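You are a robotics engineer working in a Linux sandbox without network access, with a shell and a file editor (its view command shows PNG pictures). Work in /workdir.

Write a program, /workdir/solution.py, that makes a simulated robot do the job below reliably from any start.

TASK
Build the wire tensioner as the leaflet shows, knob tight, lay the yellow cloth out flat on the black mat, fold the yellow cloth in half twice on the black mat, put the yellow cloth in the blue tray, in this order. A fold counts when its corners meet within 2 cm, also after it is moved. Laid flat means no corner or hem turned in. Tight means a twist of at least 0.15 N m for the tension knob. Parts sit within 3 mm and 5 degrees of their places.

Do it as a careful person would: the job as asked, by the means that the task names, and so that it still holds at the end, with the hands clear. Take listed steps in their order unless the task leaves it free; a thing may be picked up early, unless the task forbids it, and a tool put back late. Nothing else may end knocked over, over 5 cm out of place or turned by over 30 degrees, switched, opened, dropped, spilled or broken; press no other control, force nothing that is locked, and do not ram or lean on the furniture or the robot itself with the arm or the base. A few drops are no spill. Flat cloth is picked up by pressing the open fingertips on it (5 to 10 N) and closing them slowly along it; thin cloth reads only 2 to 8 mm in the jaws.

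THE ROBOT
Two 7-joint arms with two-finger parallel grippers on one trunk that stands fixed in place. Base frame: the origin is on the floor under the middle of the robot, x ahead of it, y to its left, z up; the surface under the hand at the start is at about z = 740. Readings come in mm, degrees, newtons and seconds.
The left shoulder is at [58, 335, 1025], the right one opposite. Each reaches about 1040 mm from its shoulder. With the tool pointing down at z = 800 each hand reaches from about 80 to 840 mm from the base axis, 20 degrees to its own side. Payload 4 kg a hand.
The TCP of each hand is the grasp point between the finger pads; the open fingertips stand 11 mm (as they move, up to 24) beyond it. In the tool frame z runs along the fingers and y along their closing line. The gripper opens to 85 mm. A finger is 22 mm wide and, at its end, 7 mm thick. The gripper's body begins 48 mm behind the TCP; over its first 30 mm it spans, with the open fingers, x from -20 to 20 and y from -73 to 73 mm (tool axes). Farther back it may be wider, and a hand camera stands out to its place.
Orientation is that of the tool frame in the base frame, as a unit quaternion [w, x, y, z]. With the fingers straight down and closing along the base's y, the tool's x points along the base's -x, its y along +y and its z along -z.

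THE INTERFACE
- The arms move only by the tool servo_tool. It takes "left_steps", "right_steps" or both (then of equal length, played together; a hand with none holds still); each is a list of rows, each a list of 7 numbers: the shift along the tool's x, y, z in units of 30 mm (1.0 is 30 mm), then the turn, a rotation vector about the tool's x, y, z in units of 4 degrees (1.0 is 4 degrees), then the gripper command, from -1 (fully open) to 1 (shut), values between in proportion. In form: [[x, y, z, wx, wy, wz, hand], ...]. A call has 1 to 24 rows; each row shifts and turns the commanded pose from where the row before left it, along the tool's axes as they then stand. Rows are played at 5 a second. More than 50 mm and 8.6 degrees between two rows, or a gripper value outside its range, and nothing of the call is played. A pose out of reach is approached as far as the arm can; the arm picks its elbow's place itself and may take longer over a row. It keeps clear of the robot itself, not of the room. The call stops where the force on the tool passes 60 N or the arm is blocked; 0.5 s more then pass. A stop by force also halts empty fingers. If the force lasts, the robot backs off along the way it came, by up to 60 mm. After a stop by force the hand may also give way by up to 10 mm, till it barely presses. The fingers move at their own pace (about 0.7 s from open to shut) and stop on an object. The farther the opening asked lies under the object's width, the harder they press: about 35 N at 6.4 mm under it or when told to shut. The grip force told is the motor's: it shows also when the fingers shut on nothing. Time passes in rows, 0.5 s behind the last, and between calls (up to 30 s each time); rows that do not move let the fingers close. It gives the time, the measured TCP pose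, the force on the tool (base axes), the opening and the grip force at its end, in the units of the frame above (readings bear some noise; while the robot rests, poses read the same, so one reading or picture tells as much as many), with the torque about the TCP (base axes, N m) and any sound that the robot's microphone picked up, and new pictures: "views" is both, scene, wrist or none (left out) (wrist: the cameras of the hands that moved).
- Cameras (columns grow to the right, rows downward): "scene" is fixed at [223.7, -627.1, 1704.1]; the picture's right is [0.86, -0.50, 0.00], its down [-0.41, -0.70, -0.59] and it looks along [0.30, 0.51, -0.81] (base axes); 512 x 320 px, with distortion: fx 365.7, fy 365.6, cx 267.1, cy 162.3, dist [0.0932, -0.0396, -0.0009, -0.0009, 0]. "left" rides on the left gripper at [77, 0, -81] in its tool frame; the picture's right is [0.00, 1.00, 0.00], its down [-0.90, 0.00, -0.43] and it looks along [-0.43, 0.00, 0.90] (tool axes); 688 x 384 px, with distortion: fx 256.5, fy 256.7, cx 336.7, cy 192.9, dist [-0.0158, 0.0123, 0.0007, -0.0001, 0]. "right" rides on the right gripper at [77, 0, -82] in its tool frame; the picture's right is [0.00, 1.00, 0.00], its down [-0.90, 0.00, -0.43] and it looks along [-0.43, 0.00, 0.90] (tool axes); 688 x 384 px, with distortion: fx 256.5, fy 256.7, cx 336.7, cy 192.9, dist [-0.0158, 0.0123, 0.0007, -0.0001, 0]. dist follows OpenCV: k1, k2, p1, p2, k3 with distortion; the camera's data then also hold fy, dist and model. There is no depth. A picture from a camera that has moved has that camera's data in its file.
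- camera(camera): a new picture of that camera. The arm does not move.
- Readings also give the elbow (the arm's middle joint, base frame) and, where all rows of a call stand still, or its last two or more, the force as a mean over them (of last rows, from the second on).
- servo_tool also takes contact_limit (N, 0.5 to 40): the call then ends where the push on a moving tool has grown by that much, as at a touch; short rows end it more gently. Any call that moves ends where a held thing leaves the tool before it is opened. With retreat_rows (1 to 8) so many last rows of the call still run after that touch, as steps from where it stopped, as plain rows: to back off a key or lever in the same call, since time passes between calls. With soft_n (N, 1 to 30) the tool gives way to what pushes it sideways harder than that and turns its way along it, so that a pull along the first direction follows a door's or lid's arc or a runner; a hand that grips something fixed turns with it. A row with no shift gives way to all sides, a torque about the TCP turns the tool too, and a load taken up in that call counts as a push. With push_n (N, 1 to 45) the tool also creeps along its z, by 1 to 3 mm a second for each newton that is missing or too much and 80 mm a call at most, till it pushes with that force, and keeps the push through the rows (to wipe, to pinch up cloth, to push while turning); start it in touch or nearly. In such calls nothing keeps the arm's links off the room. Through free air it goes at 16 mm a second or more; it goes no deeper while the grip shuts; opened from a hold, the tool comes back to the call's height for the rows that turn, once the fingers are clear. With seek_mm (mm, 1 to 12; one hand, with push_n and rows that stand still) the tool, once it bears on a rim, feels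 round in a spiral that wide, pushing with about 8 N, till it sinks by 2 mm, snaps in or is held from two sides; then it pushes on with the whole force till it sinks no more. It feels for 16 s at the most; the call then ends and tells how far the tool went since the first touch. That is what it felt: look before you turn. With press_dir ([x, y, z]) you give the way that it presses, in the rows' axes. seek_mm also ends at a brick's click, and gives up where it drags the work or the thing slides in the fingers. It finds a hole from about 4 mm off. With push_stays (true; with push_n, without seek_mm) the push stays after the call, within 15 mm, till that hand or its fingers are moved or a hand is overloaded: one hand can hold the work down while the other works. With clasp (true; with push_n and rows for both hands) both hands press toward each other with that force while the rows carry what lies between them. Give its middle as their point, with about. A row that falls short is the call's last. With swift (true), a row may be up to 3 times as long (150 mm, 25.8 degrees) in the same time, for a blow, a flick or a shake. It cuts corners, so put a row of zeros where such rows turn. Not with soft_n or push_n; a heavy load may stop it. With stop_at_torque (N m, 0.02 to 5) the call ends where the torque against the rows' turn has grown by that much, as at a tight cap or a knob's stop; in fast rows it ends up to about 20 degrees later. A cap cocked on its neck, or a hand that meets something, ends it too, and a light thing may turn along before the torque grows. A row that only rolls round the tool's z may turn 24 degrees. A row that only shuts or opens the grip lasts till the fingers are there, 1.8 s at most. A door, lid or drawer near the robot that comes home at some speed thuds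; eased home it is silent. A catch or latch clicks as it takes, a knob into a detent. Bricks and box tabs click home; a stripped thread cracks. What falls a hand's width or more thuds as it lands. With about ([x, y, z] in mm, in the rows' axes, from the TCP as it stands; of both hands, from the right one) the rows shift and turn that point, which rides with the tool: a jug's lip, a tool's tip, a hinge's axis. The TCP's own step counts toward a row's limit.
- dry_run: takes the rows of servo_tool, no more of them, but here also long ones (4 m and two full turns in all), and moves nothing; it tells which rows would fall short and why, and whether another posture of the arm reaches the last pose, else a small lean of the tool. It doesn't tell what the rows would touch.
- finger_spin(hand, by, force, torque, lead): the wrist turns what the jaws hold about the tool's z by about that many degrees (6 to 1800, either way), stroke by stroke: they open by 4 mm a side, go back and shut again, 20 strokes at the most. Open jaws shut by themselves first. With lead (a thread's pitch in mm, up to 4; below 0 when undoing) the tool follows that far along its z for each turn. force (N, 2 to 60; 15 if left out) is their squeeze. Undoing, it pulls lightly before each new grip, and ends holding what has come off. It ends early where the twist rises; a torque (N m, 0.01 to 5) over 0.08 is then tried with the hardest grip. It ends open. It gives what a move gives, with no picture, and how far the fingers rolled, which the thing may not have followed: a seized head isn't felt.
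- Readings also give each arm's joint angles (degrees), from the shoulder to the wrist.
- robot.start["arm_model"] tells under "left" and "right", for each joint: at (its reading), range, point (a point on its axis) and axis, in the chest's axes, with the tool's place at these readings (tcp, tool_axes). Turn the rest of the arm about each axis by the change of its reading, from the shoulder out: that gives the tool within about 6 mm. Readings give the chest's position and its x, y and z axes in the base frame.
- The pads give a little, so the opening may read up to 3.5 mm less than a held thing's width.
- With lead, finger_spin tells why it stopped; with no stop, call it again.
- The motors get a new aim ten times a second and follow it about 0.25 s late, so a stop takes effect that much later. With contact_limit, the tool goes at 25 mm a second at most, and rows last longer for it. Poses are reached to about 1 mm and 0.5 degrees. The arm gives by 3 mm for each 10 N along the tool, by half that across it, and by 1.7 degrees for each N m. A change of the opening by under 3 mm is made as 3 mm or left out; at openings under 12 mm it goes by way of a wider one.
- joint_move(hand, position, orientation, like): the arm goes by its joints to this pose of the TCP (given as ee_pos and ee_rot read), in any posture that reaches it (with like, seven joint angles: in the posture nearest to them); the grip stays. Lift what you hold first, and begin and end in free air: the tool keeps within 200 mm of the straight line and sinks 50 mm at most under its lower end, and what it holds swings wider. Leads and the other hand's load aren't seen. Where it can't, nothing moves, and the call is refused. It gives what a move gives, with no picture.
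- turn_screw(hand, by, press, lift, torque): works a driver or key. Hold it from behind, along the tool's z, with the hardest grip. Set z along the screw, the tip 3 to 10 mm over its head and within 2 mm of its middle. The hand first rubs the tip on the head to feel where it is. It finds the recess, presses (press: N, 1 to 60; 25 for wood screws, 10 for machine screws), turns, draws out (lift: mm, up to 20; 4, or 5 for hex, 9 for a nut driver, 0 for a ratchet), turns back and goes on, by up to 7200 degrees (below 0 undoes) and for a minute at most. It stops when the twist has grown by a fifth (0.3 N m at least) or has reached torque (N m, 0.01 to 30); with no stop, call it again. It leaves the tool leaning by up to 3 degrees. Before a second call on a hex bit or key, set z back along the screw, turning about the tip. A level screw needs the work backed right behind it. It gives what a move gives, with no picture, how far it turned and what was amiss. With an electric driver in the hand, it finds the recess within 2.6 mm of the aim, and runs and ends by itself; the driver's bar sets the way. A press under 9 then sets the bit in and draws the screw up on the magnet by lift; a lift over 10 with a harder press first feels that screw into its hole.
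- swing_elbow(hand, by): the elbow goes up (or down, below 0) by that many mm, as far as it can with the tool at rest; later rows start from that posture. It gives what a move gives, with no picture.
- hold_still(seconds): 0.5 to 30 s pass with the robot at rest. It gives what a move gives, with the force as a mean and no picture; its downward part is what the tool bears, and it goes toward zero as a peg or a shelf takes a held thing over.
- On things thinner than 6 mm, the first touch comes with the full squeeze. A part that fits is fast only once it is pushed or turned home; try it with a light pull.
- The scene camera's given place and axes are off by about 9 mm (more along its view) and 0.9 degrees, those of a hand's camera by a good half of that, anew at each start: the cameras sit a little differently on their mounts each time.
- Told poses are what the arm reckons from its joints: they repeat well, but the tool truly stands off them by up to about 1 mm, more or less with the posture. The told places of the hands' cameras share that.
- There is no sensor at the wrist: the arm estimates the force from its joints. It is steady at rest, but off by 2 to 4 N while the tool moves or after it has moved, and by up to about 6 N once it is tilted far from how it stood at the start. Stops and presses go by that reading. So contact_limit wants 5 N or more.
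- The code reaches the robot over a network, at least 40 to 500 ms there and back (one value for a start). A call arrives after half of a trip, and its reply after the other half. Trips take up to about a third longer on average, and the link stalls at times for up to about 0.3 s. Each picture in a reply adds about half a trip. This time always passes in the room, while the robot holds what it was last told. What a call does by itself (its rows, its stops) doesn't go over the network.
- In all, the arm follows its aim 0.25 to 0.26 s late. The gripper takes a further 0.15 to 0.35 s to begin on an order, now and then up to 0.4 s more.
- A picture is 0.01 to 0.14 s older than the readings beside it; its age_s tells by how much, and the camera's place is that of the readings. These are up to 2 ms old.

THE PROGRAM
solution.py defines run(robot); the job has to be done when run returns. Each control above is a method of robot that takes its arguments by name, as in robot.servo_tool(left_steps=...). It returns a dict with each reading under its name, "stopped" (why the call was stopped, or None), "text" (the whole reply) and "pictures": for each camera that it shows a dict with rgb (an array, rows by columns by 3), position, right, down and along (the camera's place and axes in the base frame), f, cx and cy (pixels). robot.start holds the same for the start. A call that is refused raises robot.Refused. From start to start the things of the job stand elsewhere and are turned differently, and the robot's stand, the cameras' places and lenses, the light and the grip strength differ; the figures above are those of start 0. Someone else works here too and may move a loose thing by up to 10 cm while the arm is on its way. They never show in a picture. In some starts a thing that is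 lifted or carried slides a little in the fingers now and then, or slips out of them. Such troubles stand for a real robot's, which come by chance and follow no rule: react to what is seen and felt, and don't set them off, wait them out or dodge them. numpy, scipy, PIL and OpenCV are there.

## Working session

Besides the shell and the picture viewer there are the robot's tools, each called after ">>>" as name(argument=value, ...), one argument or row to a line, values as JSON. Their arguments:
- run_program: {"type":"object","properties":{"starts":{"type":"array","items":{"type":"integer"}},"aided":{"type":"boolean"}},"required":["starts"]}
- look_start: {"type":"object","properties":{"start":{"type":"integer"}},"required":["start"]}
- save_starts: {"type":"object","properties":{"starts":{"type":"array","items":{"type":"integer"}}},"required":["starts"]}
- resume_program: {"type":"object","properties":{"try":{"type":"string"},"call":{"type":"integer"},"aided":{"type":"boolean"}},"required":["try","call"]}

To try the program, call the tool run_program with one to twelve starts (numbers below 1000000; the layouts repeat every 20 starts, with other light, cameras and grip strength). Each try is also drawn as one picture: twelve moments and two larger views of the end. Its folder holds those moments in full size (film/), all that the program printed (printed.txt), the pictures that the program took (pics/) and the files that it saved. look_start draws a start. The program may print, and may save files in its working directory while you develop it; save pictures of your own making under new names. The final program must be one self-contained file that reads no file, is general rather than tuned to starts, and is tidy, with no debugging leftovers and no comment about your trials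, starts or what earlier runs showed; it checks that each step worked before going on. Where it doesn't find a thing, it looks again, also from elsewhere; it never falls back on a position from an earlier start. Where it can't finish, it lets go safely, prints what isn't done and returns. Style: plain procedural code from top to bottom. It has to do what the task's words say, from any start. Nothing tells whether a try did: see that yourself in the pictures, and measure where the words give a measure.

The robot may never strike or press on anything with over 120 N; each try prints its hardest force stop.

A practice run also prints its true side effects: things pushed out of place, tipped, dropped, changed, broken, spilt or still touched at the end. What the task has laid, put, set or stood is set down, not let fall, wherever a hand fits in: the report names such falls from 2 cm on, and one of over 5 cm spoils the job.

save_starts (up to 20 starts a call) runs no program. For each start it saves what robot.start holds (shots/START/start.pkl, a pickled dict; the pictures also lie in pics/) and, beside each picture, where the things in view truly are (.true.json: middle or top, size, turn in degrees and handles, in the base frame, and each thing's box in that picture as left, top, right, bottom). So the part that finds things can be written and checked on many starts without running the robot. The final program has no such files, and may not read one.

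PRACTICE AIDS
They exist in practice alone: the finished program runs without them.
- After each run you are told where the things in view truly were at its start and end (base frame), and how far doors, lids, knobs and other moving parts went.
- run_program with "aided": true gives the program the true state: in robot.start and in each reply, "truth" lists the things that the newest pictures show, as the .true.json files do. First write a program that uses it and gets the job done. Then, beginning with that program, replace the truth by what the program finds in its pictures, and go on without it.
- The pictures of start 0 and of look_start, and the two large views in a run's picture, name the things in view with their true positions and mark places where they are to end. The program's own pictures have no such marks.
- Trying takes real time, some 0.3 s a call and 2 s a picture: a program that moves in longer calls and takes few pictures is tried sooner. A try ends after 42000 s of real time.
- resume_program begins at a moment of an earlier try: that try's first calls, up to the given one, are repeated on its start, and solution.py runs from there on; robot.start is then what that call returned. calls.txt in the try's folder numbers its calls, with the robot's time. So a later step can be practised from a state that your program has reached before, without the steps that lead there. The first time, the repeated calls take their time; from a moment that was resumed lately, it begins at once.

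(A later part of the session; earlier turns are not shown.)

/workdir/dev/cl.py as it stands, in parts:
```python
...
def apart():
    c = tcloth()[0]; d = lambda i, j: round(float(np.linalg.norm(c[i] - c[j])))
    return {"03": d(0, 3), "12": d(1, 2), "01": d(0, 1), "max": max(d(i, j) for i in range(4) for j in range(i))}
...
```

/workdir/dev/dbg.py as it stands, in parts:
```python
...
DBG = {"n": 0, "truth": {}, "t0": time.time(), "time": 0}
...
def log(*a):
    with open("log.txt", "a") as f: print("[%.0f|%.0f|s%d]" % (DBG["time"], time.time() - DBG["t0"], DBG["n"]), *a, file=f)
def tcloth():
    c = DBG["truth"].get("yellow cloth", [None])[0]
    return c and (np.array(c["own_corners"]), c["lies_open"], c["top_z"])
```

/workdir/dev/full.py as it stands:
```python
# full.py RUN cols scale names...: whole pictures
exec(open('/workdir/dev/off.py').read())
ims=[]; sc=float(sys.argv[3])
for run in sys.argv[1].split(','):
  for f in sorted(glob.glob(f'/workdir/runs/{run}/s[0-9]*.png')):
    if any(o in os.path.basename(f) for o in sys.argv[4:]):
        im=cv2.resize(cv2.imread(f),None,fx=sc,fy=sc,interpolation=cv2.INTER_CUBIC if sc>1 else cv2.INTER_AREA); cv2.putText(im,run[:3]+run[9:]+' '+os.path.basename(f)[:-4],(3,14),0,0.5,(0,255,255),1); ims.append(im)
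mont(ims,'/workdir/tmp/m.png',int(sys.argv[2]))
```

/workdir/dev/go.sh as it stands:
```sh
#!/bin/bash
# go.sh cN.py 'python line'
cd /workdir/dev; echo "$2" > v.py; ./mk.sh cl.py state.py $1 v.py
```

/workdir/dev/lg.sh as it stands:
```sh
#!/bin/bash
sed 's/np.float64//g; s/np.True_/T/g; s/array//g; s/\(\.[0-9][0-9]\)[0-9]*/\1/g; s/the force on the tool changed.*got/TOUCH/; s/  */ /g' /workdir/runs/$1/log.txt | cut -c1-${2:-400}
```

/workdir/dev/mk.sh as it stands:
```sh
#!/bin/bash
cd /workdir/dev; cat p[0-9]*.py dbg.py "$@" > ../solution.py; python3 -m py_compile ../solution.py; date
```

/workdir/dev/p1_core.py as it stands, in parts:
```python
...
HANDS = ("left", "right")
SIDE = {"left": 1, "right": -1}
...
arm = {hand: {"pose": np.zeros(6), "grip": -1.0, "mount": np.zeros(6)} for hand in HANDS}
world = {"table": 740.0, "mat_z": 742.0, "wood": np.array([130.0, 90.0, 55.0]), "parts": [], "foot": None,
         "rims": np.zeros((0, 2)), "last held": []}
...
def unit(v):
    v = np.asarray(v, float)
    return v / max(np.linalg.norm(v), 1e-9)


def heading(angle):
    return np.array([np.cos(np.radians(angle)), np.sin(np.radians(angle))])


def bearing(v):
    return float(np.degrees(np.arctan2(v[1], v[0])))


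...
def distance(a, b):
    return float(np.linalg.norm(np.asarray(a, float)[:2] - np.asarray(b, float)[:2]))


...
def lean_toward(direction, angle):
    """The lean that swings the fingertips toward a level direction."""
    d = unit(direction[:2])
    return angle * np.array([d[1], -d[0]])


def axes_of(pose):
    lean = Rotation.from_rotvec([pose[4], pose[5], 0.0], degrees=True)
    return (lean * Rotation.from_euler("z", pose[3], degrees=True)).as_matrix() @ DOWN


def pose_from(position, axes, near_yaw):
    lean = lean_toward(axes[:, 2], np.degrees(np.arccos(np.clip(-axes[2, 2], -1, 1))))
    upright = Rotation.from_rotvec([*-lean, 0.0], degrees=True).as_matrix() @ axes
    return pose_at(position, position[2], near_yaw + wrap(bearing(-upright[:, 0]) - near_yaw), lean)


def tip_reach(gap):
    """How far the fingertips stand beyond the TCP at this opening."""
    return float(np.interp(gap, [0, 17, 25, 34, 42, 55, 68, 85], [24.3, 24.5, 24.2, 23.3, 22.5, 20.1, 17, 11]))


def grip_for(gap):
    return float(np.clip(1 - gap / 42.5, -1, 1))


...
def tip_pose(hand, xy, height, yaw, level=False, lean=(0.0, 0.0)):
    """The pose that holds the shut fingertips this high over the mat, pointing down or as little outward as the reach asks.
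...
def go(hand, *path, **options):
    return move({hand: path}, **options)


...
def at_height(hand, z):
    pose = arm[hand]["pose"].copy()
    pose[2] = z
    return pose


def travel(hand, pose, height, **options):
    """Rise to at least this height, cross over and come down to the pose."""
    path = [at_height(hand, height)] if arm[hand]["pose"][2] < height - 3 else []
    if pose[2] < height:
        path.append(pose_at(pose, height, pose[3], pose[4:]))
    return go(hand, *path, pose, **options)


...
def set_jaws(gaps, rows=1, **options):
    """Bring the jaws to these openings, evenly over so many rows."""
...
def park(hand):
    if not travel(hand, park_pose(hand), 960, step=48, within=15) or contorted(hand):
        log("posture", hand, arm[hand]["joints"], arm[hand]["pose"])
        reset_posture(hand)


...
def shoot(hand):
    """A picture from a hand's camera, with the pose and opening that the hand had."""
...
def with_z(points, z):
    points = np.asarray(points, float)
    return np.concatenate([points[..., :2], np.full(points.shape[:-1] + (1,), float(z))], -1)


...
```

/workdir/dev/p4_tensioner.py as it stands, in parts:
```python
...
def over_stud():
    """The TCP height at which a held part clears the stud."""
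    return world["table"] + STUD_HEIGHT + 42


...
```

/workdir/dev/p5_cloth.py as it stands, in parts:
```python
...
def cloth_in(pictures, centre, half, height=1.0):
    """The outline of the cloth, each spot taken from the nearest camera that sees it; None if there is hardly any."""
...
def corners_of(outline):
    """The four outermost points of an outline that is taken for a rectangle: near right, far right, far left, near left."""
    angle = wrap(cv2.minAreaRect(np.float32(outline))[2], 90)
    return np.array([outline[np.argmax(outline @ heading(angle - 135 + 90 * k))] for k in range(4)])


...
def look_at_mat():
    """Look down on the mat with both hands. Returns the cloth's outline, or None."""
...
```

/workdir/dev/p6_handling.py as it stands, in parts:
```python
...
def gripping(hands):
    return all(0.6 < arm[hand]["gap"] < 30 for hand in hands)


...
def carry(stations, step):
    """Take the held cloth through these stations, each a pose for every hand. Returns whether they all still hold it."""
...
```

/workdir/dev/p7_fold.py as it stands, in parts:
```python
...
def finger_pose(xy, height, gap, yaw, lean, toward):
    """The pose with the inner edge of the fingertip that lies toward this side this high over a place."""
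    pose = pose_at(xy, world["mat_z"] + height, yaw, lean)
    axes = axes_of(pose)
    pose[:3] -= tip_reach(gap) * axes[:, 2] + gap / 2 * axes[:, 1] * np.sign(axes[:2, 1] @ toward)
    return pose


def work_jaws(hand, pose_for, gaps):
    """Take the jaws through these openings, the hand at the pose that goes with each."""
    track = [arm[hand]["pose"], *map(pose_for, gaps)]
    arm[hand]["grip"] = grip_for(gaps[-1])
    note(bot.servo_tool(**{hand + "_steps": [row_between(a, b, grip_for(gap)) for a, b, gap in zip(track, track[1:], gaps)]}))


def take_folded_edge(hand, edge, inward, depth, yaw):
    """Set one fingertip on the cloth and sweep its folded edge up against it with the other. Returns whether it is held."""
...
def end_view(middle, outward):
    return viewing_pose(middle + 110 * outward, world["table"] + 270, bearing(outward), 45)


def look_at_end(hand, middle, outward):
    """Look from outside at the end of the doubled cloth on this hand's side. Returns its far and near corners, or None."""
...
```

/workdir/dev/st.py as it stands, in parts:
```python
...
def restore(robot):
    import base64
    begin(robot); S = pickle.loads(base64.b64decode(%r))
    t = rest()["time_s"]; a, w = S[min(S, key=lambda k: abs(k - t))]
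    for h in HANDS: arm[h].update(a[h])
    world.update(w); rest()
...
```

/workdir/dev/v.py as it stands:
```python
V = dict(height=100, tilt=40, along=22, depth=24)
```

View /workdir/tmp/m.png

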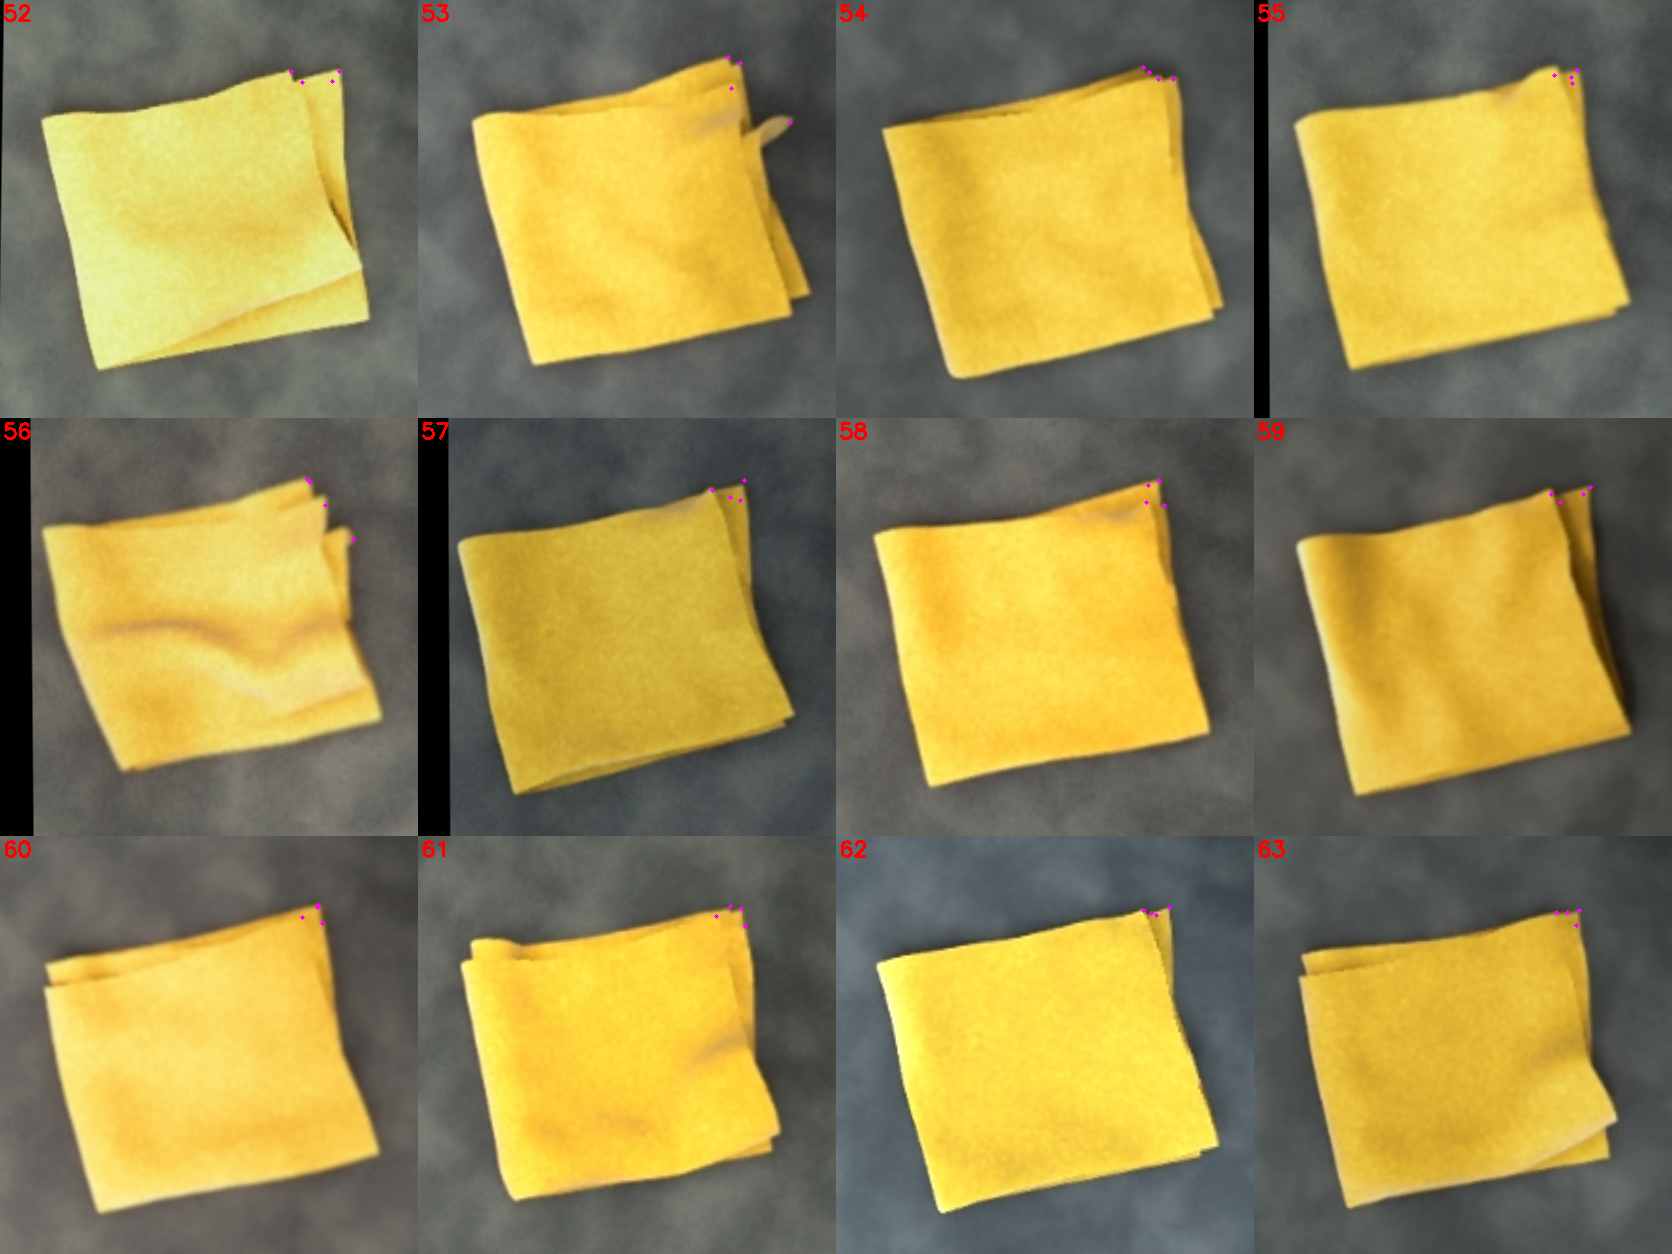

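```bash
cd /workdir/dev && cat st.py; for s in 62 56 53 52 59; do t=$(grep -h "\] FOLD1" ../runs/048_start$s/log.txt | cut -d'|' -f1 | tr -d '['); echo $s $(grep -h "\] FOLD1" ../runs/048_start$s/log.txt | cut -c1-22); awk -v t=$t '$2>t-3 && $2<t+2' ../runs/048_start$s/calls.txt | tr '\n' ';'; echo; done
```

```text
# st.py RUN sNNN [RUN sNNN ...]: states for resume_program, chosen by the robot's time
import sys,glob,pickle,base64
S={}
for run,s in zip(sys.argv[1::2],sys.argv[2::2]):
    f=glob.glob(f'/workdir/runs/{run}/{s}*.pkl')[0]; d=pickle.load(open(f,'rb'))
    S[d['time']]=(d['arm'],d['world'])
    L=[l.split() for l in open(f'/workdir/runs/{run}/calls.txt') if l[0].isdigit()]
    print(run,d['time'],[l[:3] for l in L if abs(float(l[1])-d['time'])<0.7])
open('/workdir/dev/state.py','w').write('''
def restore(robot):
    import base64
    begin(robot); S = pickle.loads(base64.b64decode(%r))
    t = rest()["time_s"]; a, w = S[min(S, key=lambda k: abs(k - t))]
    for h in HANDS: arm[h].update(a[h])
    world.update(w); rest()
'''%base64.b64encode(pickle.dumps(S)))
62 [228|467|s30] FOLD1 [[
97 225.6 s servo_tool;98 228.4 s servo_tool;99 228.5 s camera;100 228.7 s camera;
56 [260|451|s34] FOLD1 [[
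103 260.1 s servo_tool;104 260.4 s camera;105 261.0 s camera;
53 [438|638|s42] FOLD1 [[
154 437.8 s servo_tool;155 438.2 s camera;156 438.9 s camera;
52 [460|1015|s46] FOLD1 [
177 457.1 s servo_tool;178 460.2 s servo_tool;179 460.3 s camera;180 460.5 s camera;
59 [262|505|s32] FOLD1 [[
102 259.6 s servo_tool;103 262.3 s servo_tool;104 262.5 s camera;105 263.0 s camera;
```

```bash
cd /workdir/dev && python3 st.py 048_start62 s030 048_start56 s034 048_start53 s042 048_start52 s046 048_start59 s032 | cut -c1-100 && cat > c31.py <<'EOF'
def layers(tag, cam="right"):
    if cam: shoot(cam, tag)
    c = tcloth()[0][ORDER]; R = np.array([[*FAR, 0], [FAR[1], -FAR[0], 0], [0, 0, 1]]); f = lambda v: (v @ R.T).round().astype(int).tolist()
    tip = arm["left"]["pose"][:3] + 24.3 * axes_of(arm["left"]["pose"])[:, 2]
    log(tag, c[0].round().astype(int).tolist(), f(c[1:] - c[0]), "tip", f(c[2:] - tip), "max", apart()["max"], "open", tcloth()[1], "top", tcloth()[2], "gap", [round(arm[h]["gap"], 1) for h in HANDS])
def take_corner(taker, free, creased, along, height=105, tilt=40, depth=24):
    lifter = HANDS[taker == "left"]
    far = unit(free - creased); inward = heading(bearing(far) - 90 * SIDE[taker]); yaw = bearing(far) + 90 * SIDE[lifter]
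    top = creased + 45 * far + 22 * inward
    raised = tip_pose(lifter, top + 12 * inward, height, yaw, lean=lean_toward(far, 25) + lean_toward(inward, -20))
    park(taker)
    log("edge", take_folded_edge(lifter, creased + 12 * inward, far, 22, yaw), arm[lifter]["gap"]); carry([{lifter: raised}], 12)
    seen = look_at_end(taker, free - 30 * far - 20 * inward, -inward); layers("raised", None); log(seen)
    corner = with_z(seen[0], world["mat_z"] + 3)
    hem = unit(with_z(top, world["mat_z"] + height) - corner)
    fingers = unit([*inward, -np.tan(np.radians(tilt))])
    closing = unit(np.cross(hem, fingers)); yaw = bearing(far) + 180 * SIDE[taker]
    axes = np.column_stack([np.cross(closing, fingers), closing, fingers])
    def pose_for(gap, depth=28):
        return pose_from(corner + 75 * hem - 12 * SIDE[taker] * closing + (depth - tip_reach(gap)) * fingers, axes, yaw)
    arm[taker]["grip"] = grip_for(70)
    log(pose_for(70), go(taker, pose_for(70, -65), pose_for(70, -30)), go(taker, pose_for(70), step=8)); shoot(taker, "under")
    work_jaws(taker, pose_for, [60, 50, 40, 30, 30])
    spot, lean = seen[0] - along * far + depth * inward, lean_toward(inward, 90 - tilt)
    go(taker, finger_pose(spot, 10, 30, yaw, lean, -inward), step=6); layers("slid", taker)
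    work_jaws(taker, lambda gap: finger_pose(spot, 10, gap, yaw, lean, -inward), [20, 10, 0, 0, 0]); layers("shut", taker)
    return gripping(HANDS)
def run(robot):
    global ORDER, FAR
    restore(robot); log("V", V)
    outline = cloth_in([shoot(h) for h in HANDS], world["mat"]["middle"], 330); corners = corners_of(outline)
    FAR = unit(corners[1] - corners[0]); ORDER = {229: [1, 0, 3, 2], 261: [2, 3, 0, 1], 439: [2, 3, 0, 1], 460: [1, 0, 3, 2], 263: [1, 0, 3, 2]}
    ORDER = ORDER[min(ORDER, key=lambda t: abs(t + 1.6 - DBG["time"]))]
    along, trail, depth = V["along"], V["trail"], V["depth"]
    take_corner("left", corners[2], corners[3], along, depth=depth)
    span = distance(*corners[1:3]) - 40; creased, free = corners[:2]
    far = unit(free - creased); way, middle, yaw = heading(bearing(far) - 90), (free + creased) / 2, bearing(far) + 180
    goal = free - along * far - 20 * way
    if V["two"]:
        other = creased + 20 * far - 12 * way
        for back, height, lean, rlean in ((0.85, 70, 5, -20), (0.68, 90, -20, -25), (0.42, 100, -25, -25), (0.2, 65, -15, -25), (0.07, 35, -12, -25)):
            carry([{"left": tip_pose("left", goal - back * span * way, height, yaw, lean=lean_toward(way, lean)),
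                    "right": tip_pose("right", other - back * span * way, height, yaw - 270, lean=lean_toward(way, rlean) + lean_toward(far, 22))}], 15); layers("flip", "left"); shoot("right", "flip")
        set_jaws({"right": 35}); go("right", at_height("right", arm["right"]["pose"][2] + 60)); park("right")
    else:
        set_jaws({"right": 30}); go("right", at_height("right", arm["right"]["pose"][2] + 60)); park("right")
        arm["right"]["grip"] = -1.0; travel("right", end_view(middle - 20 * way, way), over_stud(), step=48, within=15)
        for back, height, lean, side in V["path"]:
            carry([{"left": tip_pose("left", goal - back * span * way - side * far, height, yaw, lean=lean_toward(way, lean))}], 15); layers("flip")
    seen = look_at_end("right", middle - 20 * way, way); layers("over", "left"); log("end", seen)
    goal, lean = seen[0] - along * far - V["short"] * way, lean_toward(way, -12)
    carry([{"left": tip_pose("left", goal - back * way - side * far, height, yaw, lean=lean)} for back, height, side in ((10, 30, trail), (0, 9, 0))], 10)
    layers("end"); shoot("left", "end")
    work_jaws("left", lambda gap: finger_pose(goal, 13, gap, yaw, lean, -way), [10, 20, 30, 40, 40])
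    go("left", *(finger_pose(goal + on * way, height, 40, yaw, lean, -way) for on, height in ((20, 27), (25, 70))), step=10)
    layers("off")
    look_at_mat(); layers("FOLD2", None)
EOF
./go.sh c31.py 'V = dict(along=22, trail=5, depth=24, two=True, short=22)'
```

```text
048_start62 228.4 [['98', '228.4', 's'], ['99', '228.5', 's'], ['100', '228.7', 's']]
048_start56 260.1 [['103', '260.1', 's'], ['104', '260.4', 's']]
048_start53 437.8 [['154', '437.8', 's'], ['155', '438.2', 's']]
048_start52 460.2 [['178', '460.2', 's'], ['179', '460.3', 's'], ['180', '460.5', 's']]
048_start59 262.3 [['103', '262.3', 's'], ['104', '262.5', 's'], ['105', '263.0', 's']]
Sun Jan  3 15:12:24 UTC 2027
```

>>> resume_program(
  try="048_start62",
  call=100,
  aided=true,
)

```text
start 62: the program ran to its end; ended at 300 s after 55 calls; force stops 0; side effects: none; picture: runs/061_start62/film.png
truly, at the start (base frame, mm): tensioner foot middle [730.0, -352.0, 791.0], turned -84.0 degrees; pressure disc middle [565.0, -306.0, 744.0], turned -170.0 degrees; felt pad middle [549.0, -450.0, 745.0], turned -151.0 degrees; felt pad middle [720.0, -216.0, 745.0], turned -149.0 degrees; pressure disc middle [447.0, -293.0, 744.0], turned -89.0 degrees; buffer sleeve middle [615.0, -361.0, 751.0], turned -172.0 degrees; thrust collar middle [632.0, -200.0, 744.0], turned -26.0 degrees; tension knob middle [371.0, -294.0, 748.0], turned -21.0 degrees; yellow cloth middle [722.0, 377.0, 760.0], its own corners [[750.0, 453.0, 781.0], [636.0, 443.0, 745.0], [669.0, 293.0, 776.0], [785.0, 308.0, 745.0]], 25% lying open; black mat top [545.0, 50.0, 742.0], turned -90.0 degrees; tray top [473.0, 447.0, 744.0], turned -84.0 degrees; blue tray middle [473.0, 447.0, 752.0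], turned -84.0 degrees
truly, at the end (base frame, mm): tensioner foot middle [730.0, -352.0, 791.0], turned -84.0 degrees; pressure disc middle [565.0, -306.0, 744.0], turned -170.0 degrees; felt pad middle [549.0, -450.0, 745.0], turned -151.0 degrees; felt pad middle [720.0, -216.0, 745.0], turned -149.0 degrees; pressure disc middle [447.0, -293.0, 744.0], turned -89.0 degrees; buffer sleeve middle [615.0, -361.0, 751.0], turned -172.0 degrees; thrust collar middle [632.0, -200.0, 744.0], turned -26.0 degrees; tension knob middle [371.0, -294.0, 748.0], turned -21.0 degrees; yellow cloth middle [519.0, -42.0, 749.0], its own corners [[585.0, -117.0, 744.0], [583.0, -107.0, 743.0], [593.0, -125.0, 752.0], [596.0, -125.0, 743.0]], 28% lying open; black mat top [545.0, 50.0, 742.0], turned -90.0 degrees; tray top [473.0, 447.0, 744.0], turned -84.0 degrees; white tub middle [720.0, 377.0, 760.0], turned -79.0 degrees; blue tray middle [473.0, 447.0, 752.0], turned -84.0 degrees
```

```bash
cd /workdir/dev; ./lg.sh 061_start62 250; python3 full.py 061_start62 4 0.62 look_at_end under slid shut flip over _end off r_look_at_mat
```

```text
[231|576|s0] V {'along': 22, 'trail': 5, 'depth': 24, 'two': True, 'short': 22}
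[243|597|s2] edge True 6.5
[248|618|s3] raised [593, -106, 743] [[4, 9, 2], [-31, -331, 4], [-38, -335, 0]] tip [[17, 107, -135], [10, 103, -139]] max 347 open 0.47 top 852.0 gap [85.2, 1.9]
[248|618|s3] [([527.7, 217.7]), ([452.3, 164.2])]
[255|643|s3] [469.6 198. 784. 227.8 -49.9 -3.5] True True
[258|661|s5] slid [593, -106, 743] [[3, 9, 2], [-20, -326, 14], [-29, -333, 10]] tip [[35, -31, -5], [25, -38, -9]] max 344 open 0.48 top 852.0 gap [30.5, 1.9]
[260|671|s6] shut [591, -97, 743] [[3, 8, 2], [-18, -313, 21], [-27, -321, 15]] tip [[37, -18, 11], [28, -26, 5]] max 331 open 0.47 top 851.0 gap [2.4, 1.9]
[262|682|s7] flip [583, -105, 743] [[2, 9, 1], [29, -264, 89], [20, -277, 92]] tip [[37, -2, 21], [27, -15, 24]] max 301 open 0.41 top 843.0 gap [2.4, 2.9]
[264|692|s9] flip [583, -105, 743] [[2, 9, 1], [29, -202, 110], [19, -215, 120]] tip [[37, 9, 18], [27, -4, 28]] max 255 open 0.35 top 865.0 gap [2.4, 2.9]
[266|699|s10] !! stopped in row 3 (right hand): the held thing left the tool; the commanded pose is now the measured one
[266|699|s10] short [(([563., 16., 867., 186., 25., 3.]), ([558., 61., 862., 186., 22., 3.]), ([ 55., 61., 48., 57., -21., 86., -24.])), (([447., -4., 867., -84., 27., -19.]), ([442., 41., 860., -84., 27., -19.]), ([ 29., 31., -14., 120., 41., -3., 1
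[266|700|s11] flip [583, -105, 743] [[2, 9, 1], [29, -167, 114], [20, -180, 125]] tip [[37, 10, 18], [27, -3, 29]] max 227 open 0.33 top 869.0 gap [2.4, 0.0]
[269|713|s13] flip [583, -105, 743] [[2, 10, 1], [28, -59, 85], [19, -73, 94]] tip [[36, 8, 20], [27, -6, 29]] max 126 open 0.28 top 840.0 gap [2.4, 0.0]
[271|722|s15] flip [583, -105, 743] [[1, 10, 1], [29, -19, 57], [19, -36, 65]] tip [[36, 9, 21], [26, -8, 29]] max 81 open 0.28 top 811.0 gap [2.4, 0.0]
[277|752|s16] posture right [ -77.4 38.1 -102. 98.5 36.7 90.4 62.7] [ 379.3 -430.6 1057.6 -90.1 0.5 -0. ]
[284|782|s18] over [583, -105, 743] [[1, 10, 1], [29, -19, 56], [19, -36, 65]] tip [[37, 9, 20], [26, -8, 29]] max 81 open 0.28 top 811.0 gap [2.4, 85.2]
[284|782|s18] end [([ 584.8, -112.8]), ([ 434.1, -100.6])]
[286|791|s19] end [583, -106, 743] [[1, 11, 2], [13, -1, 28], [5, -24, 37]] tip [[34, 14, 19], [26, -8, 28]] max 50 open 0.27 top 784.0 gap [2.4, 85.2]
[293|808|s21] off [583, -107, 743] [[1, 10, 1], [11, 19, 0], [8, 19, 9]] tip [[34, 0, -50], [31, 0, -41]] max 22 open 0.28 top 768.0 gap [39.6, 85.2]
[300|814|s23] FOLD2 [583, -107, 743] [[1, 10, 1], [11, 19, 0], [8, 19, 9]] tip [[16, 347, -268], [13, 347, -259]] max 22 open 0.28 top 768.0 gap [85.2, 85.2]
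```

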